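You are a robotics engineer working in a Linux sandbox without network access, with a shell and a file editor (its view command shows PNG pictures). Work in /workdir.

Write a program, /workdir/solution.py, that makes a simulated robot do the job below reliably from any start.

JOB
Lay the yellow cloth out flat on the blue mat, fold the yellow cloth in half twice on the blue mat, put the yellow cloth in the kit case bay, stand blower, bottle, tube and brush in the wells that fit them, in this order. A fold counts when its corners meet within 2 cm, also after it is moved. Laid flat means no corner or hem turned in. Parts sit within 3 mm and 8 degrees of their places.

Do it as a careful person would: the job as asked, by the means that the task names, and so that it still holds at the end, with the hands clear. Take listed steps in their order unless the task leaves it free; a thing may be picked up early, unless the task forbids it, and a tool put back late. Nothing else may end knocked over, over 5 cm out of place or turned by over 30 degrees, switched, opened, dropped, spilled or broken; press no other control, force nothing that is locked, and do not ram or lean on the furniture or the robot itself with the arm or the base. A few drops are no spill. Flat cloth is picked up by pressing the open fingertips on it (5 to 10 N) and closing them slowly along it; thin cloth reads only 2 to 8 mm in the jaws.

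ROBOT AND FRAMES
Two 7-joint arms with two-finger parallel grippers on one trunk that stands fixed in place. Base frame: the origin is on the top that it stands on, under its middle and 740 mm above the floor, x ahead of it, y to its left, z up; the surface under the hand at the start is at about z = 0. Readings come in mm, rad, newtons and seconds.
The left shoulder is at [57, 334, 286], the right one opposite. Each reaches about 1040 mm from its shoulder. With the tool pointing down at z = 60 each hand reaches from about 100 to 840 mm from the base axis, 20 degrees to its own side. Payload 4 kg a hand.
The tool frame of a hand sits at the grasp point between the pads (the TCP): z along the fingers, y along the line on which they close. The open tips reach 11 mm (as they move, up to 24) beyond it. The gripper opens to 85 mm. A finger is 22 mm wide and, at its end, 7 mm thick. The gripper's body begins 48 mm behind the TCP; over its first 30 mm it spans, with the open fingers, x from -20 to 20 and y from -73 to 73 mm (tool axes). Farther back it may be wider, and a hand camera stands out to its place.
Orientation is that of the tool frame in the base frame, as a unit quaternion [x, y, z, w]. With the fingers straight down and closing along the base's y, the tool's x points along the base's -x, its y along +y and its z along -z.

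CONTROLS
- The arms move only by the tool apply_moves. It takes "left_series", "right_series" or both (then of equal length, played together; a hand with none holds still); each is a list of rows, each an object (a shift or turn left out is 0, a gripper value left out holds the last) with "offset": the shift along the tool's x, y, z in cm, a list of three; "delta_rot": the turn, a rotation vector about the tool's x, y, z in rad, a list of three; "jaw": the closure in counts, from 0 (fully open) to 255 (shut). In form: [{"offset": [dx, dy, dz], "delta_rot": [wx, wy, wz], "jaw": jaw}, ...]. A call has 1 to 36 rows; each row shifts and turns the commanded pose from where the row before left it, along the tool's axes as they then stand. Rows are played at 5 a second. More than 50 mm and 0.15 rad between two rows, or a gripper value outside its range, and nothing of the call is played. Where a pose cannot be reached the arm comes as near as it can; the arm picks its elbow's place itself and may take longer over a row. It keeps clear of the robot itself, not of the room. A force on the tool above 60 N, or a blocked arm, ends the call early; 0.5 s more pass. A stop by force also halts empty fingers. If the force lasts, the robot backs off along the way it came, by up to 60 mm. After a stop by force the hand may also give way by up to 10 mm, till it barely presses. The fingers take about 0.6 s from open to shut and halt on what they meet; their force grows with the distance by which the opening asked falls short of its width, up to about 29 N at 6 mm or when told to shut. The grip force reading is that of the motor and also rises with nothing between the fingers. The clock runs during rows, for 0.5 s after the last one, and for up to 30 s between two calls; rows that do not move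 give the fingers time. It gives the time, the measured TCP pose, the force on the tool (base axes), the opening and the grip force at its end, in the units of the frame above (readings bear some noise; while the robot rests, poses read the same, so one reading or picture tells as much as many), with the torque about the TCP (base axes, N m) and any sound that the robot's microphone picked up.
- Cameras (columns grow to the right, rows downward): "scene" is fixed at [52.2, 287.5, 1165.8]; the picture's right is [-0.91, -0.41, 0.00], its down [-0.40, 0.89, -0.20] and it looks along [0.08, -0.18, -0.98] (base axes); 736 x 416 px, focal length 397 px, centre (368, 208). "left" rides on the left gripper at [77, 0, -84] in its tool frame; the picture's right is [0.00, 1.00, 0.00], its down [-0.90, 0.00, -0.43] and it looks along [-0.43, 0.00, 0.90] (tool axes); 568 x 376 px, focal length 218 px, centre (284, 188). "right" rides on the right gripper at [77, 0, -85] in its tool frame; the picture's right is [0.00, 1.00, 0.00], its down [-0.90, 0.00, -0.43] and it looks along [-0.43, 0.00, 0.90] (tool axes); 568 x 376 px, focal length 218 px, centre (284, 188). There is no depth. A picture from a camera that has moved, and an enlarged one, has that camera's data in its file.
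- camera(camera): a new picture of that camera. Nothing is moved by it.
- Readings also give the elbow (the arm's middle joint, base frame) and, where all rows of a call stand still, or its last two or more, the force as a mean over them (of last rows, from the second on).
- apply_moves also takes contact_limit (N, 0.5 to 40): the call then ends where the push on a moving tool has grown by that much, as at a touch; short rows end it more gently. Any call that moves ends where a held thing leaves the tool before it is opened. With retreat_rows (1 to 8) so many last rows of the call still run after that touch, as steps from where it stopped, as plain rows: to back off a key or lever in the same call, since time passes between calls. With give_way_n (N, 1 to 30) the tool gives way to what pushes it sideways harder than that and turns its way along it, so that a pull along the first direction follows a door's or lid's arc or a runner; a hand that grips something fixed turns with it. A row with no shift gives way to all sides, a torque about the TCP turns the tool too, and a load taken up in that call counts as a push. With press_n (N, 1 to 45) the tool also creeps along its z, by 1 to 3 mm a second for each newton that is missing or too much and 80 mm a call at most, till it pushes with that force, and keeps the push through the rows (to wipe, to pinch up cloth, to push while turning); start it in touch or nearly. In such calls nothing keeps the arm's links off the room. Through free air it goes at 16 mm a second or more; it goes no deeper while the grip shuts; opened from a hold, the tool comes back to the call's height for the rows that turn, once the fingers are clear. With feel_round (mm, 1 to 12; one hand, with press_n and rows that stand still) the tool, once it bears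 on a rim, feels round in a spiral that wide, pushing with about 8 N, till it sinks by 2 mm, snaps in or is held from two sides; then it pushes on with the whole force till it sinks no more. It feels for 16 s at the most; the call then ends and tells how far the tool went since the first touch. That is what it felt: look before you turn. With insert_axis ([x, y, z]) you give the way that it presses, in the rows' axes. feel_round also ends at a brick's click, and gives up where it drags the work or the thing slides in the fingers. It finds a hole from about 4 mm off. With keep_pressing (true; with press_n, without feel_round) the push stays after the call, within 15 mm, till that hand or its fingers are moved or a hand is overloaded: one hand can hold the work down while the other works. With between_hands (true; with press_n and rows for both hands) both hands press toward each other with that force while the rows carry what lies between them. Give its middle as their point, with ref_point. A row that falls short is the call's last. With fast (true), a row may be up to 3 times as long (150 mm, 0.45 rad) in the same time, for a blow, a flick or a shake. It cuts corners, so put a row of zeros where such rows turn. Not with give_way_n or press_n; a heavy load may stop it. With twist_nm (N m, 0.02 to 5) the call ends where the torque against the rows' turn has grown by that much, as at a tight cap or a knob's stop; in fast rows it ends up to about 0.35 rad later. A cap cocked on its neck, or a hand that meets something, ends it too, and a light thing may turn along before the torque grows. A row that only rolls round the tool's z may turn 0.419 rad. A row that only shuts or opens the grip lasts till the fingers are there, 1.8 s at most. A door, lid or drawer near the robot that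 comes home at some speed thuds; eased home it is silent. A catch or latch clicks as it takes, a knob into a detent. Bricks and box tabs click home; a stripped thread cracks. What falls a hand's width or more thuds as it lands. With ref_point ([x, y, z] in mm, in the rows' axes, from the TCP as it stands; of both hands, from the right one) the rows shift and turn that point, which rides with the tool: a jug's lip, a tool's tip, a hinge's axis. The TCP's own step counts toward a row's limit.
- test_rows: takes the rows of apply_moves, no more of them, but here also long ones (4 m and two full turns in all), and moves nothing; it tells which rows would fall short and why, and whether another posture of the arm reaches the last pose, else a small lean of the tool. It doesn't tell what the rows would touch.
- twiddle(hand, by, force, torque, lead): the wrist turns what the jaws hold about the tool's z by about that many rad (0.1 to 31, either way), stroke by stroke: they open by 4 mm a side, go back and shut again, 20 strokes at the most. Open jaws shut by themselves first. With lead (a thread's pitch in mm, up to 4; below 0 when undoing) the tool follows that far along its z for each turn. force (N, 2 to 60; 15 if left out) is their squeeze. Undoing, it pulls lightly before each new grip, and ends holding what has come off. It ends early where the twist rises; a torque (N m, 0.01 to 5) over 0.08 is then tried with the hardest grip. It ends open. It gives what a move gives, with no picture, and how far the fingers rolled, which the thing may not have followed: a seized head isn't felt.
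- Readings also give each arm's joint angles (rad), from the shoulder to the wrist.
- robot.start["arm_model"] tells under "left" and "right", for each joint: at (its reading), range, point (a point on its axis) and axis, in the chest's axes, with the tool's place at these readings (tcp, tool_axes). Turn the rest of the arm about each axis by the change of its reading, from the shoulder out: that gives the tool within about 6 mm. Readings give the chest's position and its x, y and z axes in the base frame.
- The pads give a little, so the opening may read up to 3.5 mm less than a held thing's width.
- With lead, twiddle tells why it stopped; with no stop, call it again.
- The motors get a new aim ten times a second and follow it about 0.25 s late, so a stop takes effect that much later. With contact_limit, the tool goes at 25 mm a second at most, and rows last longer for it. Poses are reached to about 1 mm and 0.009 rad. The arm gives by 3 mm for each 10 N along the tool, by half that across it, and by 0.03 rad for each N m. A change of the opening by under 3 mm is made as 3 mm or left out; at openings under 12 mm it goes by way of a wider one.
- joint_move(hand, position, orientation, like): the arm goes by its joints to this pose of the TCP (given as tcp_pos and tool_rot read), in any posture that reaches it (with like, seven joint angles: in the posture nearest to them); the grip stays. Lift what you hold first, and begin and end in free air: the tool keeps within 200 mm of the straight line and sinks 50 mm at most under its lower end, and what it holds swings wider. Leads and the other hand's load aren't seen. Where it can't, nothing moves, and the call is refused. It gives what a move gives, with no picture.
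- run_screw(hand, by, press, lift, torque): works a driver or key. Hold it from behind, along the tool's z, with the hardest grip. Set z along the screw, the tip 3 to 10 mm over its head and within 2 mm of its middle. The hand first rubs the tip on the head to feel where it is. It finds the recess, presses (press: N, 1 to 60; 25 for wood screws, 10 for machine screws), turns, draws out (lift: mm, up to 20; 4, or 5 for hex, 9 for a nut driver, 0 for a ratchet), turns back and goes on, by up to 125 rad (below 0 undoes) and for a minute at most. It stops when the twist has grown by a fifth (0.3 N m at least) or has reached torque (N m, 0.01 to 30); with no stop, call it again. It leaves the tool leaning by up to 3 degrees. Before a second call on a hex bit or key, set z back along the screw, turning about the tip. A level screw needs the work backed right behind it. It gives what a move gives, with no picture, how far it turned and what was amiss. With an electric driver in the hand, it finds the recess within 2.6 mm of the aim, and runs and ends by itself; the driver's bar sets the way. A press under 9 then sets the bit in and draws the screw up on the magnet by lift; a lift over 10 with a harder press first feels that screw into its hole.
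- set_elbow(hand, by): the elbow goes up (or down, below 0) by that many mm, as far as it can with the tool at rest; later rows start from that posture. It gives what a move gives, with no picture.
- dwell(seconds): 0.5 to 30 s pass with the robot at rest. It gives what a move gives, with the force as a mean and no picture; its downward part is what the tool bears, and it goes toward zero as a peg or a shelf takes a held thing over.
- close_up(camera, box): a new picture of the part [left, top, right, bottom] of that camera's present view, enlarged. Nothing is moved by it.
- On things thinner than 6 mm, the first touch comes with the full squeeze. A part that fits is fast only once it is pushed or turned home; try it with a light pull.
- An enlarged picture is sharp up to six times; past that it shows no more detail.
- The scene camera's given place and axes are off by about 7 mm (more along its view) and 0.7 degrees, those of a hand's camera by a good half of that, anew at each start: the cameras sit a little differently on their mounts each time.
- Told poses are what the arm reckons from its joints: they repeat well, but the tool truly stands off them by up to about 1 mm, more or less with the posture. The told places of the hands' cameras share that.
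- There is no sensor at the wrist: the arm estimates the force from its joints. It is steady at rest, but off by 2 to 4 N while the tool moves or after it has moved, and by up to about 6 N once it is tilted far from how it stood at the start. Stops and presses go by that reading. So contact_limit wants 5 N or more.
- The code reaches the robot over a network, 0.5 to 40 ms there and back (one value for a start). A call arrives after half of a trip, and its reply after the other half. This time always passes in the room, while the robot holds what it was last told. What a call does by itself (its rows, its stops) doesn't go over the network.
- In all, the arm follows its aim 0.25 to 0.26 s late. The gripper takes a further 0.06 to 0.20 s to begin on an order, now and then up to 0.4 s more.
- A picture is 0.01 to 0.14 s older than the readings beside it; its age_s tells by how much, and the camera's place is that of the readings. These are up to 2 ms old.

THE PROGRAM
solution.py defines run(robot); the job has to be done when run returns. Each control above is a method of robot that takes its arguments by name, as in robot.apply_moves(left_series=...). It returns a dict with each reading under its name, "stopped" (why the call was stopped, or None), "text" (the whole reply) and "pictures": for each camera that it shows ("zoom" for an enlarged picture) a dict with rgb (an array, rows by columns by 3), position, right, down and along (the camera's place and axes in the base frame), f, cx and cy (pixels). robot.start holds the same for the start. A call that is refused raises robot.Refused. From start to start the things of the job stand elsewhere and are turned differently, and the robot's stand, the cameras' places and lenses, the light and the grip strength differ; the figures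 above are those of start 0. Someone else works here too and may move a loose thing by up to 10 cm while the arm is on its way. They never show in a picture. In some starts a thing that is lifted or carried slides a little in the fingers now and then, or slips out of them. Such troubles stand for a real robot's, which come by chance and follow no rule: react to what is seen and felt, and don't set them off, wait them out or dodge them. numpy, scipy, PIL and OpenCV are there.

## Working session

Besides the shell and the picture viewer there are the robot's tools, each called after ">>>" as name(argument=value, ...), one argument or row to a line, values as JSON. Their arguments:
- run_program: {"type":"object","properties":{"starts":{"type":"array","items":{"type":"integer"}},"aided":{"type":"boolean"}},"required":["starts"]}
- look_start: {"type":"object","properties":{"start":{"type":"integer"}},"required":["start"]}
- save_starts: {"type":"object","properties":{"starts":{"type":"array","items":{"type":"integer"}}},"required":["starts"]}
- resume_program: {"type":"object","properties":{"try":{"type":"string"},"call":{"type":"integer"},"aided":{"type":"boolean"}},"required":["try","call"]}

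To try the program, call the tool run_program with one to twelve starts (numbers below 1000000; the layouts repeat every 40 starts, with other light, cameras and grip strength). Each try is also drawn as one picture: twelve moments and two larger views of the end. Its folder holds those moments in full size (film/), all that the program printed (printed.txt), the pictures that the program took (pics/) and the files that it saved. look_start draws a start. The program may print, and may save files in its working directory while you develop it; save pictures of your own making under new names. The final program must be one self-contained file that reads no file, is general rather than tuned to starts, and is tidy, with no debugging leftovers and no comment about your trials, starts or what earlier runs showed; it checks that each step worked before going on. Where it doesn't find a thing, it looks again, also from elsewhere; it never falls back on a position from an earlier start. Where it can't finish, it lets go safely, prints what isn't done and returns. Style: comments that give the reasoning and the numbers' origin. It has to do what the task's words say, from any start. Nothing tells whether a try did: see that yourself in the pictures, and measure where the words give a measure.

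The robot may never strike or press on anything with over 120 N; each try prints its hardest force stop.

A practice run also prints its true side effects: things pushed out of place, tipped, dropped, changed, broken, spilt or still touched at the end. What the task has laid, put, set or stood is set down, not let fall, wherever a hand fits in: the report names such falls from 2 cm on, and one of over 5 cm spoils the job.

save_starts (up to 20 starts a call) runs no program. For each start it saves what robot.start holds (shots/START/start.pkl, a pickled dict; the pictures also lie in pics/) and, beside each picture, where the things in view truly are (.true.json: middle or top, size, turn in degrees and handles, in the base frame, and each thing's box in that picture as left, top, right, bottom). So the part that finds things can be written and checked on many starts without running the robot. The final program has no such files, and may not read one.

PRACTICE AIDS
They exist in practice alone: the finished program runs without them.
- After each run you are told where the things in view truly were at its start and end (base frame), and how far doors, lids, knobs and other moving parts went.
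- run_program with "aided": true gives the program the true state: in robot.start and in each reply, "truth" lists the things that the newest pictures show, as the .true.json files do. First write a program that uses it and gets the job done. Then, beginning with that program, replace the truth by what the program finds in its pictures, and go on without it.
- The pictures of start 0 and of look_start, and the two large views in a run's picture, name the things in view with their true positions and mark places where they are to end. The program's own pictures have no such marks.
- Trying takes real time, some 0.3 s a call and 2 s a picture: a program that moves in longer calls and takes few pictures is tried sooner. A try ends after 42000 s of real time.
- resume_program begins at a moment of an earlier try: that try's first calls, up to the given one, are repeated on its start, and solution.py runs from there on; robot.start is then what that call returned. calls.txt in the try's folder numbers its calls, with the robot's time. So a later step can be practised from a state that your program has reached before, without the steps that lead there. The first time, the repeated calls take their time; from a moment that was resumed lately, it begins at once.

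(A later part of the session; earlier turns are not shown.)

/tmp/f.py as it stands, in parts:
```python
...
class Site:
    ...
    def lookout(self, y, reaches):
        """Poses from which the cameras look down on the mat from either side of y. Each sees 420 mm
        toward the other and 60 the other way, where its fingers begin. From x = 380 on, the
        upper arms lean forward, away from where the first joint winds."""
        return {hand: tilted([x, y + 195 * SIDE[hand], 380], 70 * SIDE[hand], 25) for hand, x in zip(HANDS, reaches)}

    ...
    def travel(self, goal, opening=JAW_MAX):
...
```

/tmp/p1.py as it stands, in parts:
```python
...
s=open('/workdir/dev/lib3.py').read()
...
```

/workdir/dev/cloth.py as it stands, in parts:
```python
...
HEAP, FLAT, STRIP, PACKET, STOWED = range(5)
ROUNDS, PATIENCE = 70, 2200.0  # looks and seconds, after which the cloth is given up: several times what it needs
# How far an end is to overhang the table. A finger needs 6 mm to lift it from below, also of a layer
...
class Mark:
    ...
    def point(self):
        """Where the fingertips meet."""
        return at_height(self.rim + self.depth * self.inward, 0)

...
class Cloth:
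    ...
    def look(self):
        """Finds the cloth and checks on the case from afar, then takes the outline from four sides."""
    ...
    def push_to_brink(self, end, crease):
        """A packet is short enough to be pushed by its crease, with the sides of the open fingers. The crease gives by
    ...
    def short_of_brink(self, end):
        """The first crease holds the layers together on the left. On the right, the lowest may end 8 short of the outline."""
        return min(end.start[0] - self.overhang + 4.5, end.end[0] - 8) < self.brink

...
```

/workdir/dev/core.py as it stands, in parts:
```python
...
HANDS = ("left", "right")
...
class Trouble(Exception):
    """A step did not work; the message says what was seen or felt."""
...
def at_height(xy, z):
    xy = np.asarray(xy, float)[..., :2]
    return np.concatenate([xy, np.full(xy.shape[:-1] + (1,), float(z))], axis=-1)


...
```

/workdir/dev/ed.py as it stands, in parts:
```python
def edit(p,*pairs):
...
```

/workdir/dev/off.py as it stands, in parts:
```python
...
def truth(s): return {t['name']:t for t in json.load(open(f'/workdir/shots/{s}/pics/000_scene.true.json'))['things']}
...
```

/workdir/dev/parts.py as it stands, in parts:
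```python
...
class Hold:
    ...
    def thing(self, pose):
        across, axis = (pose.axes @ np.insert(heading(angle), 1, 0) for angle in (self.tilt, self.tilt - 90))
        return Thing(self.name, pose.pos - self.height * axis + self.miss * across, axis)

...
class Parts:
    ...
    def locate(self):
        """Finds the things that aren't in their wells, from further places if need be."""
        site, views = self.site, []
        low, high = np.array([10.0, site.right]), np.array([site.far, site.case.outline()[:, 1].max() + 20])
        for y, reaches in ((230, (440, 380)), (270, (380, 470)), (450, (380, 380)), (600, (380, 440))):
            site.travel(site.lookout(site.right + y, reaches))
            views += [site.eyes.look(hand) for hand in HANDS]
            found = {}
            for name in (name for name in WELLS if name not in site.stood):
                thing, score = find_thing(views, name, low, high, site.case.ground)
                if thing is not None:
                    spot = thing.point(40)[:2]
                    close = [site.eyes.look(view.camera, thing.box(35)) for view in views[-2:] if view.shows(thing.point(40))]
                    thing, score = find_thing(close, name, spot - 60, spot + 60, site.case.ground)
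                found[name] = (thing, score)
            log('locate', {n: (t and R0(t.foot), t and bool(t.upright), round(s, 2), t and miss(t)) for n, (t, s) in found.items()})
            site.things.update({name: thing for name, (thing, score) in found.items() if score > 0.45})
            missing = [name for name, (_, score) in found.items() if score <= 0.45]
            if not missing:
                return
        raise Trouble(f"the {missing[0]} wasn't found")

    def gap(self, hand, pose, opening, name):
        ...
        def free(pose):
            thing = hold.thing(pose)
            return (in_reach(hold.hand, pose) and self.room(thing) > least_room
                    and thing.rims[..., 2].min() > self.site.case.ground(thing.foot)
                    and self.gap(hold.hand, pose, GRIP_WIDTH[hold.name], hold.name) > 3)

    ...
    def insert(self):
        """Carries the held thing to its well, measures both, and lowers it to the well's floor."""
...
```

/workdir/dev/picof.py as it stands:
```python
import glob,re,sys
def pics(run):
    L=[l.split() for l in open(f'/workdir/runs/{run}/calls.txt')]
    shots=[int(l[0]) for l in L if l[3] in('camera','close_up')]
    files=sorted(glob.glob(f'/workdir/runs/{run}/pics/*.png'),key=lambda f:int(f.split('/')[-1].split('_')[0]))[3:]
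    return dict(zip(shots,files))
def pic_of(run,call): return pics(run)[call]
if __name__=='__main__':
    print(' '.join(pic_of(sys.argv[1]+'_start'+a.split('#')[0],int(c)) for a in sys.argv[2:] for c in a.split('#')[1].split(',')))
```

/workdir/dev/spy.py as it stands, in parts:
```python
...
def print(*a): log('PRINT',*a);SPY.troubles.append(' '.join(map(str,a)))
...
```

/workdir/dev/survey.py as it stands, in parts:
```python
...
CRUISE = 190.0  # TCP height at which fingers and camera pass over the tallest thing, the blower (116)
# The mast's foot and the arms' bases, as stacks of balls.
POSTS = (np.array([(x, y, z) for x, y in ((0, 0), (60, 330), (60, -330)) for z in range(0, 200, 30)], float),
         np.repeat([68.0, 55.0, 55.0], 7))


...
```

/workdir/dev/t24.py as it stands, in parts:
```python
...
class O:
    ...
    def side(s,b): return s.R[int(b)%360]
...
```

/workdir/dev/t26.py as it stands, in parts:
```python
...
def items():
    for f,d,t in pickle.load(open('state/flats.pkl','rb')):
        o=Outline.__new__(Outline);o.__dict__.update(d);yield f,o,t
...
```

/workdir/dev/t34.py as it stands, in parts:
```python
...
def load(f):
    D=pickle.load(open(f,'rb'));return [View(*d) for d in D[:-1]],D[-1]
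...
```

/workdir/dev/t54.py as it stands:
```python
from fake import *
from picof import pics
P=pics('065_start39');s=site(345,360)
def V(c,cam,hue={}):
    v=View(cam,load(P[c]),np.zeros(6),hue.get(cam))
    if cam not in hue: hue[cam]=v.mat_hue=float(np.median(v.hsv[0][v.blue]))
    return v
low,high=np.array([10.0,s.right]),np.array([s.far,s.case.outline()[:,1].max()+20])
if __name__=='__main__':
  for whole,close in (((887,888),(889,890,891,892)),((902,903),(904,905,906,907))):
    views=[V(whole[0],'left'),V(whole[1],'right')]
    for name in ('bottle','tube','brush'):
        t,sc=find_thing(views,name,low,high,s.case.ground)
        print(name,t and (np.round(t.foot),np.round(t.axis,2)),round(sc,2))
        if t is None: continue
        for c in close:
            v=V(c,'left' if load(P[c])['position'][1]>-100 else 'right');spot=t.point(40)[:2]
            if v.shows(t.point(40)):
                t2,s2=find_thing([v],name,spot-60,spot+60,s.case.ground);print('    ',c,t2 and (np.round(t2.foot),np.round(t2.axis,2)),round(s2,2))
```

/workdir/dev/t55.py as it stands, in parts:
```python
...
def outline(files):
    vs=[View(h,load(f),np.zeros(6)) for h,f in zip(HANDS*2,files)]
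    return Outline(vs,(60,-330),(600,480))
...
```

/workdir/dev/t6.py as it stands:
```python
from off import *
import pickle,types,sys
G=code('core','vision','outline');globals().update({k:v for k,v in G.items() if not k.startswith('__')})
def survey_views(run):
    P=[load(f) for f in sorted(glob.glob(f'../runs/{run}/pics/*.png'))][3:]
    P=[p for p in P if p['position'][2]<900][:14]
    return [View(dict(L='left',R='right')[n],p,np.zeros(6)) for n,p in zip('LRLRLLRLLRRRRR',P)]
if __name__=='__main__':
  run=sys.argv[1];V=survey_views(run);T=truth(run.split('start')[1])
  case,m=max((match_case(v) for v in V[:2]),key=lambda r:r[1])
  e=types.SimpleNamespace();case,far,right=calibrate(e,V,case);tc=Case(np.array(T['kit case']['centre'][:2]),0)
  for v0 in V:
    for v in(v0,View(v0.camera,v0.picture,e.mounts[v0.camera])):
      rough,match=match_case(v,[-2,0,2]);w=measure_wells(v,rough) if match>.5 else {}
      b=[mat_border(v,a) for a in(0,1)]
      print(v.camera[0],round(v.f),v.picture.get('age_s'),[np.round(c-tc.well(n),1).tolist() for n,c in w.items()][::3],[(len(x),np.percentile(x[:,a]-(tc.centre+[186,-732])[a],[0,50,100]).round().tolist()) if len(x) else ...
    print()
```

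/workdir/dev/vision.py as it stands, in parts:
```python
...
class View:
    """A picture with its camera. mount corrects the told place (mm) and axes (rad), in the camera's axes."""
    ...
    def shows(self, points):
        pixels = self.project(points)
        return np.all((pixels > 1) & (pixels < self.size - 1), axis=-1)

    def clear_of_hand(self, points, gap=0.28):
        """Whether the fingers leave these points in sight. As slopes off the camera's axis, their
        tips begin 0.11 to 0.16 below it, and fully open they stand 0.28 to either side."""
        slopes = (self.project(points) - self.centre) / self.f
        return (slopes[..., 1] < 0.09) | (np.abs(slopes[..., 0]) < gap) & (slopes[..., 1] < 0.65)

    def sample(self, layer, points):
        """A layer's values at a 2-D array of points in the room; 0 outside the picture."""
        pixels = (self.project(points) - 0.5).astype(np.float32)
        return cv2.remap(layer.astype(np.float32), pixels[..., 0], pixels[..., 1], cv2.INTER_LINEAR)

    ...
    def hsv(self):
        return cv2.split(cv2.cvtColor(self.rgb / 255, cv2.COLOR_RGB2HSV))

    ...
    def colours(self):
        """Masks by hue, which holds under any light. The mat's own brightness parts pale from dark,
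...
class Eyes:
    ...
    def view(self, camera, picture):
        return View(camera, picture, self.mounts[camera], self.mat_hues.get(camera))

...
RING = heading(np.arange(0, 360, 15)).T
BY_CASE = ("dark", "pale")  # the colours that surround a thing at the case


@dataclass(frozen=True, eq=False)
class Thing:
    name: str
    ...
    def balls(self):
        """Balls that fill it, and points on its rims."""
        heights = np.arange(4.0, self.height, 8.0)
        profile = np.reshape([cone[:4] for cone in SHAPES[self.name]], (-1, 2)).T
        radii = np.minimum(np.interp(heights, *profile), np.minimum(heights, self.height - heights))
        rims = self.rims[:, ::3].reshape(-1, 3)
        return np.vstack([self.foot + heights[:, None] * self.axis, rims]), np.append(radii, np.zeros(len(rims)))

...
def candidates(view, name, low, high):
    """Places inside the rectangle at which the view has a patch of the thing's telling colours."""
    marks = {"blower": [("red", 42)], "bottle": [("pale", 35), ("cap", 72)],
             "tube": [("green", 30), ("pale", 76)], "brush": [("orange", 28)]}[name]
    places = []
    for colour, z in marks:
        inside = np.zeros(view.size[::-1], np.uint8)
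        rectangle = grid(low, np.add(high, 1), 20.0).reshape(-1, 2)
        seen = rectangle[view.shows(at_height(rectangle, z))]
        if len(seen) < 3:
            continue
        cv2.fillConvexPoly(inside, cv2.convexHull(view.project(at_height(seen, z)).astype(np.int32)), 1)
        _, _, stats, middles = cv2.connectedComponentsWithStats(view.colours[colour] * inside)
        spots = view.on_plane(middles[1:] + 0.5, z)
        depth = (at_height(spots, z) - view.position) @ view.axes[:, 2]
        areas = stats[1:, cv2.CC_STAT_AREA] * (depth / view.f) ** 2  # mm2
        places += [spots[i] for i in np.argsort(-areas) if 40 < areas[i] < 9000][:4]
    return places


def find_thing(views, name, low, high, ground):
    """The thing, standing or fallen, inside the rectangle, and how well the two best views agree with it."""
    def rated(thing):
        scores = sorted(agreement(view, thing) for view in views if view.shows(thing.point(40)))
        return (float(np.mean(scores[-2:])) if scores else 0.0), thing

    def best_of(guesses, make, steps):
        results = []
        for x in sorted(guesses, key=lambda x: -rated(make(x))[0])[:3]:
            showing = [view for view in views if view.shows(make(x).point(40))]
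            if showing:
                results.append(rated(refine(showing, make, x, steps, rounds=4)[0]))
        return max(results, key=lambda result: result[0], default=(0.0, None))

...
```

```bash
cd /workdir/dev; sed -n 400,800p cloth.py
```

```text
                start, end = (shifted(poses, z=-PRESS) for poses in way.poses)
                self.site.travel(shifted(start, z=70), AJAR)
                self.arms.go(Step(shifted(start, z=13), speed=120), Step(start, speed=30), Step(rows=1), Step(end, speed=15),
                             Step(rows=1), Step(shifted(end, z=9), speed=30), Step(shifted(end, z=70)))
                if DEBUG: both(self.site, 'pulled', [])
        return True

    def corner_pinch(self, corner):
        """The left hand's pose and opening for pinching up a corner of the outline; None if it has no room."""
        edge = max(corner.before, corner.after, key=lambda edge: edge.length)
        if edge.length > 35 and corner.angle > 60:
            closing, opening = edge.inward, 30.0
            inset = min(self.random.uniform(16, 56), edge.length - 15)
            point = corner.tip + inset * (edge.along if edge is corner.after else -edge.along) + (3 + opening / 2) * closing
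        else:
            closing, opening = left_of(corner.inward), 40.0
            point = corner.tip + (corner.gap + 20) * corner.inward
        options = [unwound("left", tips_at(at_height(point, self.floor(point)), bearing(closing) + side, tilt))
                   for tilt in (0, 12, -12, 24, 36) for side in (90, -90)]
        options = [pose for pose in options if point[0] < self.site.far - 15
                   and self.has_room("left", pose, opening + 4) and in_reach("left", pose.raised(150))]
        pose = min(options, key=lambda pose: np.linalg.norm(pose.lean) + 0.05 * abs(pose.yaw - 100), default=None)
        return pose and (pose, opening)

    def take_corner(self, outline):
        """Lifts the cloth by the bend of its outline that looks most like one of its corners. Chance
        has a share in the choice, lest the same heap come about again and again."""
        def looks(corner):
            return (min(corner.before.length, corner.after.length, 50) - abs(corner.angle - 78) - 3 * corner.gap
                    + self.random.uniform(0, 20))

        pinches = filter(None, map(self.corner_pinch, sorted(outline.corners, key=looks, reverse=True)))
        for pose, opening in itertools.islice(pinches, 3):
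            log('corner', R0(pose.pos), opening, R0(pose.lean), R0(np.sort(np.linalg.norm(SPY.corners()[:, :2] - pose.pos[:2], axis=1))) if SPY.truth else '')
            self.site.unwind(20)
            self.site.travel({"left": pose.raised(70), "right": ASIDE["right"]}, opening)
            if self.pinch({"left": pose}, opening)["left"] > EMPTY:
                self.arms.go(Step({"left": pose.raised(150)}, speed=120))
                return
            self.unpinch({"left": pose}, opening)
        raise Trouble("no corner of the cloth could be pinched up")

    def scan(self):
        """Hangs the cloth from the left hand and turns it before the right one's camera."""
        yaws = HANG_YAWS if self.arms.aim["left"].yaw < HANG_YAWS.mean() else HANG_YAWS[::-1]
        self.arms.go(Step({"left": tips_at(HANG, yaws[0], 0), "right": WATCH}, {"right": JAW_MAX}, speed=150), Step(rows=8))
        if self.arms.winding("right") > 15:
            self.arms.unwind("right")
        views = {}
        for yaw in yaws:
            self.arms.go(Step({"left": tips_at(HANG, yaw, 0)}, rows=5), Step(rows=3))
            views[yaw] = self.site.eyes.look("right", box_round(HANG, 100, HANG[2] - 430, HANG[2] - 130))
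        if DEBUG: dump_scan(HANG, views)
        return Drape(HANG, views)

    def snatch(self, tip):
        """Turns this tip of the hanging cloth toward the right hand, which takes it. Returns the spot, or None."""
        yaw = HANG_YAWS.mean() + np.clip(wrap(-62 - tip.facing - HANG_YAWS.mean()), -150, 150)
        facing = np.clip(wrap(tip.facing + yaw), -70, -45)
        spot = HANG + turned(tip.point - 16 * unit(tip.point), yaw) - at_height(18 * heading(facing), 0)
        pose = tilted(spot, facing, 70)
        ready, there = (pose.moved(-back * pose.axes[:, 2]) for back in (100, tip_reach(0)))
        if not (in_reach("right", ready) and self.has_room("right", there, 56)):
            log('no reach', R0(spot), round(facing))
            return None
        turn_rows = int(abs(yaw - self.arms.aim["left"].yaw) / 6) + 1
        self.arms.go(Step({"left": tips_at(HANG, yaw, 0), "right": ready}, {"right": 56}, rows=turn_rows), Step(rows=10))
        self.arms.go(Step({"right": there}, speed=80), Step(jaws={"right": 0}, rows=4), Step(rows=1))
        log('snatch', round(tip.distance), round(tip.seen, 1), round(np.linalg.norm(tip.point[:2])), R0(spot), round(facing), self.arms.width("right"))
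        if self.arms.width("right") > EMPTY:
            return spot
        self.arms.go(Step(jaws={"right": 56}, rows=2), Step({"right": ready}))
        return None

    def lay_from_air(self, spot):
        """Swings the line between the two grips level, and trails the cloth onto the mat toward the
        robot. The grips stay crumpled, but the hem that hung lowest comes to lie free and straight."""
        span = np.linalg.norm(spot - HANG) - 4
        far, y = self.site.far, self.middle[1] - 10
        yaws = {"left": 90 if self.arms.aim["left"].yaw < 180 else 255, "right": -90}
        way = [{hand: eased(hand, holding([far + dx, y + SIDE[hand] * span / 2, z], yaws[hand], (0, 0))) for hand in HANDS}
               for dx, z in ((30, 335), (-35, 270), (-165, 140), (-285, 25), (-315, 10))]
        now, first, swing = dict(self.arms.aim), unit(HANG - spot), []
        for share in np.linspace(0, 1, 7)[1:]:
            line = span * unit((1 - share) * first + share * np.array([0, 1, 0]))
            upper = HANG + [share, share, share ** 2] * ([far + 30, y + span / 2, 335] - HANG)
            poses = {hand: now[hand].toward(way[0][hand], share) for hand in HANDS}
            swing.append({hand: holding(point, pose.yaw, pose.lean)
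                          for (hand, pose), point in zip(poses.items(), (upper, upper - line))})
        self.arms.go(*(Step(poses, speed=150) for poses in swing), Step(rows=5))
        log('level', round(span), [self.arms.width(h) for h in HANDS])
        if DEBUG: SPY.peek()
        self.arms.go(*(Step(poses, speed=140) for poses in way[1:]),
                     Step(shifted(way[-1], z=6), dict.fromkeys(HANDS, 36), rows=3), Step(rows=2),
                     Step(shifted(way[-1], z=90), speed=150))

    def flatten(self, outline):
        """Held at both ends of a hem, the cloth falls open. A heap shows no hem, so it is first hung
        from one corner, which brings the next ones out along its lower rim."""
        self.swept = outline.area > OPEN and not self.swept and (any([self.sweep(ear) for ear in outline.ears])
                                                                 or not outline.ears and self.smooth(outline))
        if self.swept:
            return
        self.spreads += 1
        if self.spreads <= (8 if outline.area > 0.8 * CLOTH ** 2 else 3):
            if self.spread(outline) or outline.area > 0.9 * CLOTH ** 2 and self.spreads < 4:
                return
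        self.spreads = 0
        self.take_corner(outline)
        tips = sorted((tip for tip in self.scan().tips if 200 < tip.distance < 345), key=lambda tip: -tip.promise)
        log('tips', R0([(t.distance, t.promise) for t in tips[:4]]))
        for tip in tips[:3]:
            spot = self.snatch(tip)
            if spot is not None:
                self.lay_from_air(spot)
                return
        raise Trouble("no second corner of the hanging cloth could be taken")

    # ------------------------------------------------------------ folding and stowing

    def crease_way(self, outline, across):
        """The way to lift the cloth by the middles of the side that faces across and of the opposite one, and to trail it
        down toward the case, which is then not in the way. The strip is to lie midway between the shoulders, along x,
        with its far end overhanging the table."""
        sides, hang = [outline.side(across), outline.side(across + 180)], CLOTH / 2 + 8
        line = sides[0].middle - sides[1].middle
        end, ways = np.array([self.brink + OVERHANG[STRIP] - CLOTH / 2 - 3, CLOTH / 4 - 14]), []
        for lead in bearing(line) + np.array([90, -90]):
            marks, swing = [CreaseMark(side.middle - LOOP / 2 * heading(lead), side.inward, 36) for side in sides], wrap(90 - lead)
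            points = np.array([mark.point for mark in marks])
            start = points.mean(axis=0)
            up, top = np.array([end[0], min(start[1], -30), hang + CASE_TOP]), at_height(end - (0, 240), hang + CASE_TOP)
            stations = [points, points + 0.6 * hang * UP]
            stations += [up + share * (top - up) + turned(points - start, share * swing)
                         for share in np.linspace(0, 1, int(abs(swing) / 25) + 3)]
            stations += [at_height(end - (0, back), z) + turned(points - start, swing)
                         for back, z in ((240, hang), (240 - 0.3 * hang, 0.76 * hang), (30, 25), (8, 8), (0, 1.6))]
            if abs(swing) < 125:
                ways.append(self.pair_way(marks, stations))
        return cheapest(ways)

    def fold_once(self, outline):
        """Lifted along its middle, the cloth hangs with its halves face to face, and is trailed down so.
        Its corners aren't touched, so they stay flat. Returns whether the hands could take it."""
        for way in sorted(filter(None, (self.crease_way(outline, across) for across in (0, 90))), key=lambda way: way.cost):
            path, _ = self.take(outline, way) or (None, None)
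            if path:
                self.arms.go(*(Step(poses, speed=130) for poses in path[:-5]), Step(rows=4),
                             *(Step(poses, speed=speed) for poses, speed in zip(path[-5:], (100, 110, 140, 70, 40))))
                if DEBUG: both(self.site, 'laid', [])
                # The ridge stands up between the fingers. The rear ones tip it over by its top,
                # since at its foot they would drag the strip.
                self.arms.go(Step(shifted(path[-1], (0, 9), 1.5), dict.fromkeys(HANDS, 22), rows=3), Step(rows=1),
                             *(Step(shifted(path[-1], (0, ahead), z), speed=35) for ahead, z in ((7, 8), (20, 8), (31, 3), (31, 15))),
                             Step(shifted(path[-1], (0, 31), 80)))
                return True
        return False

    def corner_seen(self, hand, guess):
        """Where that hand's camera shows the far corner on its side; None unless near guess."""
        ahead, aside = heading(0), SIDE[hand] * heading(90)
        view = self.site.eyes.look(hand, box_round(guess, 70, 0, 5))
        steps, lanes = np.arange(50, -50, -0.5), np.arange(-8, 9, 4)[:, None, None]

        def yellow(spots):
            return view.sample(view.colours["yellow"], at_height(spots, 2)) > 0.5

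        def first_yellow(start, way):
            return np.median(steps[np.argmax(yellow(start + lanes * left_of(way) + steps[:, None] * way), axis=1)])

        out = first_yellow(guess - 55 * aside, ahead)
        over = first_yellow(guess + (out - 20) * ahead, aside)
        out = first_yellow(guess + (over - 20) * aside, ahead)
        corner = guess + out * ahead + over * aside
        log('corner', hand, R0(corner))
        if DEBUG: keep_view(view, guess, ahead, aside)
        return corner if max(abs(out), abs(over)) < 49 and yellow(corner[None] - 10 * (ahead + aside)).all() else None

    def end_seen(self, guesses):
        """Both corners of the far end; None unless it lies straight and has its whole width."""
        seen = {hand: self.corner_seen(hand, guesses[hand]) for hand in HANDS}
        if any(corner is None for corner in seen.values()):
            return None
        line = seen["left"] - seen["right"]
        return seen if abs((line - guesses["left"] + guesses["right"])[1]) < 18 and abs(line[0]) < 27 else None

    def faces_brink(self, end):
        """Whether this end of the folded cloth lies so that both hands can take it at the table's far edge.
        A packet that still has to be pushed there is set straight by that."""
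        skew = 25 if self.stage == PACKET and self.short_of_brink(end) else 12
        return abs(wrap(bearing(-end.inward))) < skew and end.length < NARROW and abs(end.middle[1]) < 90

    def drag_to_brink(self, end):
        """A strip buckles when it is pushed lengthwise. So it is drawn by a ridge
        of its top layer, and the crease takes the other along."""
        start = abreast(end.middle + 80 * end.inward, end.length - 30, 0, 0, wrap(bearing(-end.inward)))
        there = abreast((self.brink + self.overhang - 80, end.middle[1]), end.length - 30, 0, 0)
        self.site.travel(shifted(start, z=70), 34)
        held = min(self.pinch(start, 34).values()) > EMPTY
        if held:
            self.arms.go(Step(shifted(there, z=5), speed=40), Step(rows=1))
        self.unpinch(there if held else start, 34)
        if DEBUG: both(self.site, 'dragged', [])
        if not held:
            raise Trouble("the strip wasn't pinched up")

    def push_to_brink(self, end, crease):
        """A packet is short enough to be pushed by its crease, with the sides of the open fingers. The crease gives by
        up to 10 mm, so it may take a second push, and a packet that lies askew is pushed with the fingers askew the other way."""
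        lack, lie = self.brink + self.overhang - end.middle[0], wrap(bearing(crease.inward))
        skew = wrap(bearing(-end.inward) - 2)
        by, last = lack + np.clip(0.7 * lack, 0, 3 * self.tries), lie - skew - np.clip(skew, -5, 5)

        def behind(gap, z, turn):
            return {"left": Pose(at_height(crease.middle - (gap + HALF_FINGER, 0), z + tip_reach(JAW_MAX)), 180 + turn)}

        self.site.travel({"right": ASIDE["right"], **behind(20, 70, lie)})
        self.arms.go(Step(behind(20, 12, lie), speed=100), Step(behind(20, 0.5, lie), speed=30),
                     Step(behind(-by, 0.5, last), speed=35), Step(rows=1),
                     Step(behind(8 - by, 0.5, last), speed=40), Step(behind(8 - by, 80, last)))
        if DEBUG: both(self.site, 'pushed', ['left'])

    def short_of_brink(self, end):
        """The first crease holds the layers together on the left. On the right, the lowest may end 8 short of the outline."""
        return min(end.start[0] - self.overhang + 4.5, end.end[0] - 8) < self.brink

    def left_behind(self, hand):
        """Whether a layer still lies on the table's edge, under the end that this hand has lifted."""
        middle, half = np.array([self.brink, tips_of(self.arms.aim[hand])[1]]), np.array([RIM, HALF_FINGER])
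        spots = at_height(grid(middle - half, middle + half, 1.0), 2)
        view = self.site.eyes.look(hand, box_round(middle, 30, 0, 5))
        log('behind', hand, round(float(view.sample(view.colours["yellow"], spots).mean()), 2))
        return view.sample(view.colours["yellow"], spots).mean() > 0.25

    def take_overhang(self, end, onward):
        """A pinch from above takes only the top layer, and leaves the hem bent. So the end that overhangs the table is
        taken by its faces: the far fingers lift it from below, and the near ones shut on it. onward gives the poses
        that are to follow, for the hands' span. Returns the y of their middle, that span and each grip's depth."""
        y, span = end.middle[1], end.length - 2 * HALF_FINGER

        def under(out, z, opening=JAW_MAX):
            return opened_back(abreast((self.brink + out, y), span, z, 30), opening)

        if not self.get_ready(under(32, 70), JAW_MAX, [under(32, -26), under(4, -3)] + onward(span)):
            raise Trouble("the hands can't carry the cloth from the table's edge")
        seen = self.end_seen({hand: np.array([self.brink + self.overhang, y + SIDE[hand] * end.length / 2]) for hand in HANDS})
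        if DEBUG: both(self.site, 'ready')
        if seen is None or min(corner[0] for corner in seen.values()) < self.brink + self.overhang / 3:
            raise Trouble("the cloth's end doesn't overhang the table")
        y, span = (seen["left"][1] + seen["right"][1]) / 2, seen["left"][1] - seen["right"][1] - 2 * HALF_FINGER
        # The end sticks to the far pad, which rises along its arc about the table's edge. A stiff crease would slip back under
        # that fingertip, so it stays below the top till the near one is just over the cloth; then the near one keeps its height.
        shutting = [Step(under(3.5, 6 - min(opening, 18) / 2, opening), dict.fromkeys(HANDS, opening))
                    for opening in (70, 55, 42, 30, 23, 18, 13, 8, 4, 0)]
        self.arms.go(Step(under(32, -26), speed=90), Step(under(7, -26), speed=40), Step(under(3.5, -3), speed=30),
                     Step(rows=1), *shutting, Step(rows=2),
                     Step(abreast((self.brink - 2, y), span - 2, 30, 26), speed=60), Step(rows=2))
        if DEBUG: both(self.site, 'shut', [])
        if any(not EMPTY < self.arms.width(hand) < BUNCHED or self.left_behind(hand) for hand in HANDS):
            self.arms.go(Step(under(2, 7, 0), speed=40), Step(under(2, 5, 30), dict.fromkeys(HANDS, 30), rows=3),
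                         Step(under(38, 5, 30), speed=40), Step(under(38, 70, 30)))
            self.tries += 1  # each lift draws the cloth further over the edge, so it gets few of them
            raise Trouble("not all layers of the cloth's end were taken")
        drawn_in = 6  # by the far finger, as it rises
        return y, span - 2, {hand: max(seen[hand][0] - self.brink, self.overhang - 3) + drawn_in for hand in HANDS}

    def stroke(self, edge, span, turn=0.0):
        """The end that was held stays bent up. So the fingertips stroke it down toward its edge, whose middle is given."""
        way = [abreast(edge - short * heading(turn), span, self.floor(edge) + z, 5, turn)
               for short, z in ((42, 60), (38, 20), (12, 7), (12, 60))]
        self.arms.go(Step(way[0], dict.fromkeys(HANDS, AJAR), rows=4), Step(way[1], speed=80), Step(way[2], speed=35), Step(rows=2),
                     Step(shifted(way[2], z=12), speed=40), Step(way[3]))
        if DEBUG: both(self.site, 'stroked', [])

    def land(self, span, depths, seen):
        """Brings the held end down on the lower one, whose corners were seen. The arch may drag those along, so the
        hands look again before they come down. The far fingers then lie between the halves, and are drawn out level."""
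        def follow(stations, speed):
            y = (seen["left"][1] + seen["right"][1]) / 2
            path = [{hand: abreast((seen[hand][0] - depths[hand] - short, y), span, z, lean)[hand] for hand in HANDS}
                    for short, z, lean in stations]
            self.arms.go(*(Step(poses, speed=speed) for poses in path), Step(rows=2))
            return path[-1]

        log('depths', R0(list(depths.values())))
        follow(ARCH[:3], 80)
        for _ in range(3):
            if DEBUG: both(self.site, 'close', [])
            before, seen = seen, self.end_seen(seen) or seen
            if max(seen[hand][0] - before[hand][0] for hand in HANDS) < 3:
                break
            follow(ARCH[2:3], 40)
        poses = opened_back(follow(ARCH[3:], 50), 18)
        if DEBUG: both(self.site, 'landed', [])
        out = max(depths.values()) + 3
        self.arms.go(Step(poses, dict.fromkeys(HANDS, 18), rows=3), Step(rows=1), Step(shifted(poses, (out, 0)), speed=35),
                     Step(shifted(poses, (out + 20, 0), 30), speed=60), Step(shifted(poses, (out + 20, 0), 70)))
        if DEBUG: both(self.site, 'released', [])
        self.stroke((seen["left"] + seen["right"]) / 2, span)

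    def fold_again(self, outline):
        """Hangs the strip from its far end, trails half of it down, and brings the held end back onto the lower one.
        The strip is drawn in over the table's edge like a tablecloth, which keeps its lower end straight."""
        end, home = outline.side(0), self.site.far - 16

        def trailing(span):
            return [abreast((home - gone, 0), span, z, 0) for gone, z in ((-78, CLOTH + 3), (-78, 170), (-13, 140), (TRAIL, 120))]

        if self.short_of_brink(end):
            self.drag_to_brink(end)
        y, span, depths = self.take_overhang(end, trailing)
        self.arms.go(Step(abreast((self.brink - 5, y), span, 60, 20), speed=80),
                     Step(abreast((self.brink - 10, y), span, 200, 5), speed=130),
                     Step(abreast((self.brink - 10, y), span, CLOTH + 3, 0), speed=130))
        planned = {hand: np.array([home, SIDE[hand] * (span / 2 + HALF_FINGER + 1)]) for hand in HANDS}
        first, *others = trailing(span)
        for _ in range(3):
            self.arms.go(Step(first, speed=130), Step(rows=5), *(Step(poses, speed=100) for poses in others), Step(rows=3))
            if DEBUG: both(self.site, 'half')
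            seen = self.end_seen(planned)
            more = seen and max(corner[0] - home for corner in seen.values())
            if seen and more > 8:
                self.arms.go(Step(shifted(self.arms.aim, (-more, 0)), speed=60), Step(rows=2))
                seen = self.end_seen(planned)
            if seen and min(corner[0] - home for corner in seen.values()) > -28:  # else the hem is tucked in
                return self.land(span, depths, seen)
        raise Trouble("the lower half didn't come to lie straight")

    def stow(self, outline):
        """Takes the packet by its free ends, which keeps the corners together, and trails it into the bay, crease
        first. That comes 17 from the bay's near wall, which leaves the fingers room at the far one."""
        end, turn = outline.side(0), self.site.case.turn
        ahead, grip = heading(turn), self.site.case.place(BAY_MIDDLE + (15 - BAY_HALF[0] + CLOTH / 2 - self.overhang, 0))

        def laying(span):
            return [abreast((self.brink - 70, end.middle[1]), span, 195, 0), abreast(grip - 140 * ahead, span, 195, 0, turn)] + [
                abreast(grip - back * ahead, span, CASE_FLOOR + z, lean, turn)
                for back, z, lean in ((140, 151, 0), (95, 111, 4), (30, 38, 12), (0, 9, 15))]

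        if self.short_of_brink(end):
            return self.push_to_brink(end, outline.side(180))
        y, span, depths = self.take_overhang(end, laying)
        path = laying(span)
        self.arms.go(Step(abreast((self.brink - 5, y), span, 50, 20), speed=70),
                     Step(abreast((self.brink - 30, y), span, 130, 8), speed=100),
                     *(Step(poses, speed=120) for poses in path[:2]), Step(rows=4),
                     *(Step(poses, speed=speed) for poses, speed in zip(path[2:], (80, 90, 90, 50))), Step(rows=2))
        if DEBUG: both(self.site, 'laid', [])
        poses = shifted(path[-1], 9 * ahead, tip_reach(18) - tip_reach(0))
        self.arms.go(Step(poses, dict.fromkeys(HANDS, 18), rows=3), Step(rows=1), Step(shifted(poses, 12 * ahead, 6), speed=30),
                     Step({hand: eased(hand, pose) for hand, pose in shifted(poses, 22 * ahead, 70).items()}, speed=60))
        if DEBUG: both(self.site, 'released', [])
        self.stroke(grip + np.mean(list(depths.values())) * ahead, span, turn)

    def advance(self, outline):
        """The next step for a cloth in this stage. If it lies wrong for that, or the step keeps failing, it is laid out anew."""
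        if self.stage == FLAT and (self.tries < 3 and self.smooth(outline) or self.tries < 5 and self.fold_once(outline)):
            return
        if self.stage in (STRIP, PACKET) and self.tries <= (3 if self.stage == STRIP else 5) and self.faces_brink(outline.side(0)):
            (self.fold_again if self.stage == STRIP else self.stow)(outline)
        else:
            self.stage = HEAP
            self.flatten(outline)

    def recover(self):
        """After a step that failed: lowers what is still held onto the mat, and frees the hands."""
        arms = self.arms
        holders = [hand for hand in HANDS if arms.jaw[hand] < 5 and arms.width(hand) > EMPTY]
        if holders:
            hand, idle = holders[0], OTHER[holders[0]]
            arms.move(Step(jaws={idle: 40}, rows=3), Step({idle: arms.aim[idle].raised(50)}, speed=100))
            arms.move(Step({idle: ASIDE[idle]}))
            # It is first lifted clear of the table's edge, over which it would pull itself down.
            yaw, (x, y) = SIDE[hand] * np.clip(SIDE[hand] * arms.aim[hand].yaw, 45, 240), self.middle
            for point in ((x + 40, y, HANG[2]), (x + 110, y, 400), (x - 110, y, 25)):
                step = Step({hand: eased(hand, holding(point, yaw, (0, 0)))}, speed=130)
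                if arms.move(step) and arms.winding(hand) > 30 and arms.aim[hand].pos[2] > CRUISE:
                    arms.unwind(hand)
                    arms.move(step)
        self.site.withdraw()

    def finish(self):
        for _ in range(ROUNDS):
            if self.arms.readings["clock"] > PATIENCE:
                break
            try:
                outline = self.look()
                stage = self.stage_of(outline)
                self.stage, self.tries = stage, self.tries + 1 if stage == self.stage else 1
                log('STAGE', self.stage, SPY.cloth(), SPY.spreadof())
                if DEBUG: SPY.stages.append(self.stage); SPY.check_stop(self)
                if self.stage == STOWED:
                    return
                self.advance(outline)
            except Trouble as trouble:
                print("Trying again:", trouble)
                self.recover()
        raise Trouble("the cloth didn't come to lie as it should")
```

```bash
cd /workdir/dev; grep -n "def gap_between" -A8 core.py; grep -n "POSTS" *.py | grep -v "^final_\|^sol" | head; grep -ln "find_thing" t*.py; python3 t54.py; cat fake.py | head -60; grep -n "locate" ../runs/065*/printed.txt | head -5; ls ../runs | tail -15
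```

```text
162:def gap_between(first, second):
163-    """The least gap between two sets of balls."""
164-    return float(np.min(cdist(first[0], second[0]) - first[1][:, None] - second[1]))
165-
166-
167-def hands_gap(poses, opening):
168-    """The gap between the hands. The robot itself holds their points 178 behind the TCP about 131 apart."""
169-    wrists = [poses[hand].pos - 178 * poses[hand].axes[:, 2] for hand in HANDS]
170-    return min(np.linalg.norm(wrists[0] - wrists[1]) - 133,
survey.py:6:POSTS = (np.array([(x, y, z) for x, y in ((0, 0), (60, 330), (60, -330)) for z in range(0, 200, 30)], float),
survey.py:22:        return [POSTS] + [thing.balls for name, thing in self.things.items() if name != but]
t15.py:11:                row.append('%4d'%min(g,gap_between(hand_balls(q,GRIP_WIDTH[n]+14),POSTS)) if in_reach(hand,q) and in_reach(hand,q.raised(41)) else '   -')
t1.py
t54.py
t8.py
bottle (array([275., 154.,  15.]), array([-0.34,  0.94,  0.  ])) 0.51
     889 (array([275., 155.,  15.]), array([-0.34,  0.94,  0.  ])) 0.5
tube (array([ 304., -330.,    0.]), array([0., 0., 1.])) 0.62
brush (array([ 172., -239.,    0.]), array([0., 0., 1.])) 0.45
     891 (array([ 170., -244.,    0.]), array([0., 0., 1.])) 0.73
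     892 (array([ 171., -237.,    0.]), array([0., 0., 1.])) 0.85
bottle (array([ 17., -48.,  15.]), array([0.46, 0.89, 0.  ])) 0.51
tube (array([ 304., -330.,    0.]), array([0., 0., 1.])) 0.65
     905 (array([ 303., -330.,    0.]), array([0., 0., 1.])) 0.95
brush (array([ 172., -241.,    0.]), array([0., 0., 1.])) 0.48
     906 (array([ 169., -245.,    0.]), array([0., 0., 1.])) 0.81
     907 (array([ 172., -237.,    0.]), array([0., 0., 1.])) 0.84
from off import *
G=code('core','vision','survey','outline','hang','cloth','parts');G['log']=lambda *a:None;G['DEBUG']=False;G['R0']=lambda *a:''
globals().update({k:v for k,v in G.items() if not k.startswith('__')})
import types,time
def site(cx,cy):
    s=Site.__new__(Site);s.case=Case(np.array([cx,cy],float),0);s.far=cx+186;s.right=cy-732;s.things={};s.stood=[]
    s.arms=types.SimpleNamespace(aim={h:Pose([400,200*SIDE[h],380],90*SIDE[h]) for h in HANDS});return s
def show(w): return None if w is None else (round(w.cost),w.ends['left'],[(round(p.yaw),round(float(p.lean@heading(p.yaw)))) for q in(w.poses[0],w.poses[-1]) for p in q.values()])
def rect(x0,x1,y0,y1):
    P=np.array([[x1,y0],[x1,y1],[x0,y1],[x0,y0]],float)
    return {b:Edge(P[i],P[(i+1)%4]) for i,b in enumerate((0,90,180,270))}
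if __name__=='__main__':
  for cx,cy in((345,360),(295,360),(345,260),(295,260)):
    c=Cloth(site(cx,cy));m=c.middle;print('==',cx,cy,m)
    R=rect(m[0]-155,m[0]+155,m[1]-155,m[1]+155)
    for b,out in((0,0),(180,180),(90,0),(90,180),(270,0),(270,180)):
        t=time.time();end=m+155*heading(out);run=min(end[0]-29-NEAR,370) if out==0 else 335
        print('spread',b,out,show(c.trailing_way(R[b],281,end,out,run)),round(time.time()-t,1))
    def fold(R,o,layers):
        start,end=pinch_points(R[o],29),pinch_points(R[(o+180)%360],29,4+3*layers)[::-1]
        t=time.time();print('fold',o,show(c.pair_way([start+s*(end-start)+90*np.sin(np.pi*s)*UP for s in np.linspace(0,1,11)])),round(time.time()-t,1))
    fold(R,180,1)
    R=rect(m[0],m[0]+155,m[1]-155,m[1]+155);fold(R,90,2);fold(R,270,2)
    for y in(m[1]-150,m[1]):
        R=rect(m[0],m[0]+150,y,y+155);print('stow',show(c.trailing_way(R[0],133,c.site.case.place(BAY_MIDDLE+[75,0]),0,135)))
064_start64
064_start65
064_start67
065_start28
065_start29
065_start30
065_start31
065_start32
065_start33
065_start34
065_start35
065_start36
065_start37
065_start38
065_start39
```

```bash
cd /workdir/dev; cat ed.py; cat > /tmp/e1.py <<'EOF'
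import sys; sys.path.insert(0,'/workdir/dev')
from ed import edit
edit('survey',
('''# The mast's foot and the arms' bases, as stacks of balls.
POSTS = (np.array([(x, y, z) for x, y in ((0, 0), (60, 330), (60, -330)) for z in range(0, 200, 30)], float),
         np.repeat([68.0, 55.0, 55.0], 7))
''',''))
edit('vision',
('''BY_CASE = ("dark", "pale")  # the colours that surround a thing at the case
''','''BY_CASE = ("dark", "pale")  # the colours that surround a thing at the case
# The mast's foot and the arms' bases, as stacks of balls.
POSTS = (np.array([(x, y, z) for x, y in ((0, 0), (60, 330), (60, -330)) for z in range(0, 200, 30)], float),
         np.repeat([68.0, 55.0, 55.0], 7))
'''),
('''    def sample(self, layer, points):''','''    def sees(self, points):
        return self.shows(points) & self.clear_of_hand(points)

    def sample(self, layer, points):'''),
('''    """Places inside the rectangle at which the view has a patch of the thing's telling colours."""''',
 '''    """Places inside the rectangle at which the view has a patch of the thing's telling colours.
    The fingers and the robot's posts have pale parts too, so patches on them don't count."""'''),
('''        places += [spots[i] for i in np.argsort(-areas) if 40 < areas[i] < 9000][:4]
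''','''        free = view.clear_of_hand(at_height(spots, z)) & np.all(cdist(at_height(spots, z), POSTS[0]) > POSTS[1], axis=1)
        places += [spots[i] for i in np.argsort(-areas) if free[i] and 40 < areas[i] < 9000][:4]
'''),
('''for view in views if view.shows(thing.point(40)))
        return''','''for view in views if view.sees(thing.point(40)))
        return'''),
('''showing = [view for view in views if view.shows(make(x).point(40))]''','''showing = [view for view in views if view.sees(make(x).point(40))]'''),
)
edit('parts',
('''        """Finds the things that aren't in their wells, from further places if need be."""
        site, views = self.site, []
''','''        """Finds the things that aren't in their wells. A stray patch of the right colour can agree
        with a thing by 0.5, so under 0.62 the hands look from further places for something better."""
        site, views = self.site, []
        found = {name: (None, 0.0) for name in WELLS if name not in site.stood}
'''),
('''            site.travel(site.lookout(site.right + y, reaches))
            views += [site.eyes.look(hand) for hand in HANDS]
            found = {}
            for name in (name for name in WELLS if name not in site.stood):
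''','''            doubtful = [name for name, (_, score) in found.items() if score < 0.62]
            if not doubtful:
                break
            site.travel(site.lookout(site.right + y, reaches))
            views += [site.eyes.look(hand) for hand in HANDS]
            for name in doubtful:
'''),
('''for view in views[-2:] if view.shows(thing.point(40))]''','''for view in views[-2:] if view.sees(thing.point(40))]'''),
('''                found[name] = (thing, score)
''','''                found[name] = max(found[name], (thing, score), key=lambda sighting: sighting[1])
'''),
('''            site.things.update({name: thing for name, (thing, score) in found.items() if score > 0.45})
            missing = [name for name, (_, score) in found.items() if score <= 0.45]
            if not missing:
                return
        raise Trouble(f"the {missing[0]} wasn't found")
''','''        site.things.update({name: thing for name, (thing, score) in found.items() if score > 0.45})
        missing = [name for name, (_, score) in found.items() if score <= 0.45]
        if missing:
            raise Trouble(f"the {missing[0]} wasn't found")
'''))
edit('cloth',
('''ROUNDS, PATIENCE = 70, 2200.0  # looks and seconds, after which the cloth is given up: several times what it needs''',
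 '''ROUNDS, PATIENCE = 70, 2500.0  # looks, and seconds for a cloth that isn't flat: several times what it needs'''),
('''        for _ in range(ROUNDS):
            if self.arms.readings["clock"] > PATIENCE:
                break
            try:
''','''        for _ in range(ROUNDS):
            try:
'''),
('''                if self.stage == STOWED:
                    return
''','''                if self.stage == STOWED:
                    return
                if self.stage == HEAP and self.arms.readings["clock"] > PATIENCE:
                    break
'''),
('''        by, last = lack + np.clip(0.7 * lack, 0, 3 * self.tries), lie - skew - np.clip(skew, -5, 5)
''','''        by = lack + np.clip(0.7 * lack, 0, 3 * self.tries) + 3 * max(self.tries - 2, 0)
        last = lie - skew - np.clip(skew, -5, 5)
'''),
('''        if self.short_of_brink(end):
            return self.push_to_brink(end, outline.side(180))
''','''        if self.short_of_brink(end) and self.tries < 5:  # after that, the close look before the grip decides
            return self.push_to_brink(end, outline.side(180))
'''),
('''self.tries <= (3 if self.stage == STRIP else 5)''','''self.tries <= (3 if self.stage == STRIP else 6)'''),
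)
EOF
python3 /tmp/e1.py; python3 t54.py; cat t8.py | head -40; cat picof.py; grep -n "camera\|close_up" ../runs/065_start39/calls.txt | tail -70 | cut -c1-150
```

```text
def edit(p,*pairs):
    p='/workdir/dev/'+p+'.py';s=open(p).read()
    for a,b in pairs:
        if isinstance(a,tuple):
            i=s.index(a[0]);j=s.index(a[1],i) if a[1] else len(s);s=s[:i]+b+s[j:]
        else:
            assert a in s,(p,a);s=s.replace(a,b)
    open(p,'w').write(s)
bottle (array([ 295., -333.,    0.]), array([0., 0., 1.])) 0.21
tube (array([ 304., -330.,    0.]), array([0., 0., 1.])) 0.62
brush (array([ 172., -239.,    0.]), array([0., 0., 1.])) 0.45
     891 (array([ 170., -244.,    0.]), array([0., 0., 1.])) 0.73
     892 (array([ 171., -237.,    0.]), array([0., 0., 1.])) 0.85
bottle (array([ 294., -335.,    0.]), array([0., 0., 1.])) 0.37
     905 (array([ 296., -334.,    0.]), array([0., 0., 1.])) 0.38
tube (array([ 304., -330.,    0.]), array([0., 0., 1.])) 0.65
     905 (array([ 303., -330.,    0.]), array([0., 0., 1.])) 0.95
brush (array([ 172., -241.,    0.]), array([0., 0., 1.])) 0.48
     906 (array([ 169., -245.,    0.]), array([0., 0., 1.])) 0.81
     907 (array([ 172., -237.,    0.]), array([0., 0., 1.])) 0.84
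from t6 import *
import time
M=pickle.load(open('mounts.pkl','rb'));N=dict(blower='air blower',bottle='lens fluid bottle',tube='swab tube',brush='lens brush');ims=[]
for run in sorted(glob.glob('../runs/009_*')):
    run=run[8:];T=truth(run.split('start')[1]);m,c,far,right=M[run]
    P=[load(f) for f in sorted(glob.glob(f'../runs/{run}/pics/*.png'))]
    V=[View('left',P[-5],m['left']),View('right',P[-3],m['right'])];out=[];t0=time.time()
    im=[v.picture['rgb'].copy() for v in V]
    for n in N:
        t,sc=find_thing(V,n,(0,right),(far,c[1]-130))
        if t is None: out.append('none');continue
        out.append(f"{np.linalg.norm(t.foot[:2]-T[N[n]]['centre'][:2]):.0f}{'' if t.upright else 'L'} {sc:.2f} ("+' '.join(f"{agreement(v,standing(n,T[N[n]]['centre'])):.2f}" for v in V)+')')
        for v,i in zip(V,im): cv2.line(i,*[tuple(v.project(t.point(z)).astype(int).tolist()) for z in(0,t.height)],(255,0,255),1)
    print(run[4:],' | '.join(out),round(time.time()-t0,1));ims+=im
save('a',cv2.resize(tile(ims[:12],4),None,fx=.7,fy=.7))
import glob,re,sys
def pics(run):
    L=[l.split() for l in open(f'/workdir/runs/{run}/calls.txt')]
    shots=[int(l[0]) for l in L if l[3] in('camera','close_up')]
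    files=sorted(glob.glob(f'/workdir/runs/{run}/pics/*.png'),key=lambda f:int(f.split('/')[-1].split('_')[0]))[3:]
    return dict(zip(shots,files))
def pic_of(run,call): return pics(run)[call]
if __name__=='__main__':
    print(' '.join(pic_of(sys.argv[1]+'_start'+a.split('#')[0],int(c)) for a in sys.argv[2:] for c in a.split('#')[1].split(',')))
1023:1023 1508.6 s close_up
1028:1028 1514.0 s camera
1029:1029 1514.0 s close_up
1032:1032 1517.4 s camera
1033:1033 1517.4 s camera
1034:1034 1517.5 s close_up
1035:1035 1517.7 s close_up
1036:1036 1517.8 s close_up
1037:1037 1517.9 s close_up
1042:1042 1523.3 s camera
1043:1043 1523.3 s close_up
1046:1046 1526.7 s camera
1047:1047 1526.7 s camera
1048:1048 1526.8 s close_up
1049:1049 1527.1 s close_up
1050:1050 1527.3 s close_up
1051:1051 1527.3 s close_up
1058:1058 1534.7 s camera
1059:1059 1534.8 s close_up
1062:1062 1538.1 s camera
1063:1063 1538.1 s camera
1064:1064 1538.2 s close_up
1065:1065 1538.5 s close_up
1066:1066 1538.5 s close_up
1067:1067 1538.7 s close_up
1068:1068 1538.7 s close_up
1073:1073 1544.1 s camera
1074:1074 1544.2 s close_up
1077:1077 1547.5 s camera
1078:1078 1547.5 s camera
1079:1079 1547.6 s close_up
1080:1080 1547.9 s close_up
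1081:1081 1547.9 s close_up
1082:1082 1548.1 s close_up
1083:1083 1548.1 s close_up
1088:1088 1553.5 s camera
1089:1089 1553.6 s close_up
1092:1092 1556.9 s camera
1093:1093 1556.9 s camera
1094:1094 1557.1 s close_up
1095:1095 1557.3 s close_up
1096:1096 1557.3 s close_up
1097:1097 1557.5 s close_up
1098:1098 1557.5 s close_up
1103:1103 1563.0 s camera
1104:1104 1563.0 s close_up
1107:1107 1566.4 s camera
1108:1108 1566.4 s camera
1109:1109 1566.5 s close_up
1110:1110 1566.8 s close_up
1111:1111 1566.8 s close_up
1112:1112 1567.0 s close_up
1113:1113 1567.0 s close_up
1118:1118 1572.5 s camera
1119:1119 1572.5 s close_up
1122:1122 1575.8 s camera
1123:1123 1575.9 s camera
1124:1124 1576.0 s close_up
1125:1125 1576.2 s close_up
1126:1126 1576.4 s close_up
1127:1127 1576.4 s close_up
1132:1132 1581.8 s camera
1133:1133 1581.9 s close_up
1136:1136 1585.2 s camera
1137:1137 1585.2 s camera
1138:1138 1585.3 s close_up
1139:1139 1585.5 s close_up
1140:1140 1585.6 s close_up
1141:1141 1585.8 s close_up
1142:1142 1585.8 s close_up
```

```bash
cd /workdir/dev; cat > t57.py <<'EOF'
from fake import *
from picof import pics
import re,json,sys
from multiprocessing import Pool
def one(n):
    run=f'065_start{n}';P=pics(run);out=[]
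    L=[l.split() for l in open(f'/workdir/runs/{run}/calls.txt')]
    kinds={int(l[0]):l[3] for l in L}
    T=truth(str(n));N=dict(blower='air blower',bottle='lens fluid bottle',tube='swab tube',brush='lens brush')
    c=T[[k for k in T if 'case' in k][0]]['centre'];s=site(c[0],c[1])
    # first pair of whole views followed by at least three close-ups
    pairs=[k for k in sorted(kinds) if kinds[k]=='camera' and kinds.get(k+1)=='camera' and all(kinds.get(k+j)=='close_up' for j in (2,3,4,5))]
    k=pairs[0];hue={}
    def V(c,cam):
        v=View(cam,load(P[c]),np.zeros(6),hue.get(cam))
        if cam not in hue: hue[cam]=v.mat_hue=float(np.median(v.hsv[0][v.blue]))
        return v
    views=[V(k,'left'),V(k+1,'right')]
    low,high=np.array([10.0,s.right]),np.array([s.far,s.case.outline()[:,1].max()+20])
    for name in N:
        t,sc=find_thing(views,name,low,high,s.case.ground)
        out.append('none' if t is None else f"{name} {np.linalg.norm(t.foot[:2]-T[N[name]]['centre'][:2]):.0f}{'' if t.upright else 'L'} {sc:.2f} sees={[int(v.sees(t.point(40))) for v in views]}")
    return f'{n} #{k} '+' | '.join(out)
if __name__=='__main__':
    with Pool(4) as p:
        for r in p.map(one,range(28,40)): print(r)
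    P=pics('065_start39');s=site(345,360)
    low,high=np.array([10.0,s.right]),np.array([s.far,s.case.outline()[:,1].max()+20])
    for c in (883,1028):
        v=View('left',load(P[c]),np.zeros(6));v.mat_hue=float(np.median(v.hsv[0][v.blue]))
        t,sc=find_thing([v],'bottle',low,high,s.case.ground);print(c,t and (np.round(t.foot),t.upright),sc)
EOF
timeout 300 python3 t57.py; grep -i "bottle" ../runs/065_start39/*.txt | grep -v "Trying\|A step" | head
```

```text
../runs/065_start39/printed.txt:While letting go: the bottle isn't in the hand
../runs/065_start39/printed.txt:Not done: standing the bottle in its well; standing the tube in its well; standing the brush in its well; checking the casemultiprocessing.pool.RemoteTraceback: 
"""
Traceback (most recent call last):
  File "/workdir/dev/t57.py", line 9, in one
    T=truth(str(n));N=dict(blower='air blower',bottle='lens fluid bottle',tube='swab tube',brush='lens brush')
  File "/workdir/dev/off.py", line 6, in truth
    def truth(s): return {t['name']:t for t in json.load(open(f'/workdir/shots/{s}/pics/000_scene.true.json'))['things']}
                                                         ~~~~^^^^^^^^^^^^^^^^^^^^^^^^^^^^^^^^^^^^^^^^^^^^^^^^
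FileNotFoundError: [Errno 2] No such file or directory: '/workdir/shots/29/pics/000_scene.true.json'
"""

The above exception was the direct cause of the following exception:

Traceback (most recent call last):
  File "/workdir/dev/t57.py", line 26, in <module>
    for r in p.map(one,range(28,40)): print(r)
             ~~~~~^^^^^^^^^^^^^^^^^^
FileNotFoundError: [Errno 2] No such file or directory: '/workdir/shots/29/pics/000_scene.true.json'
```

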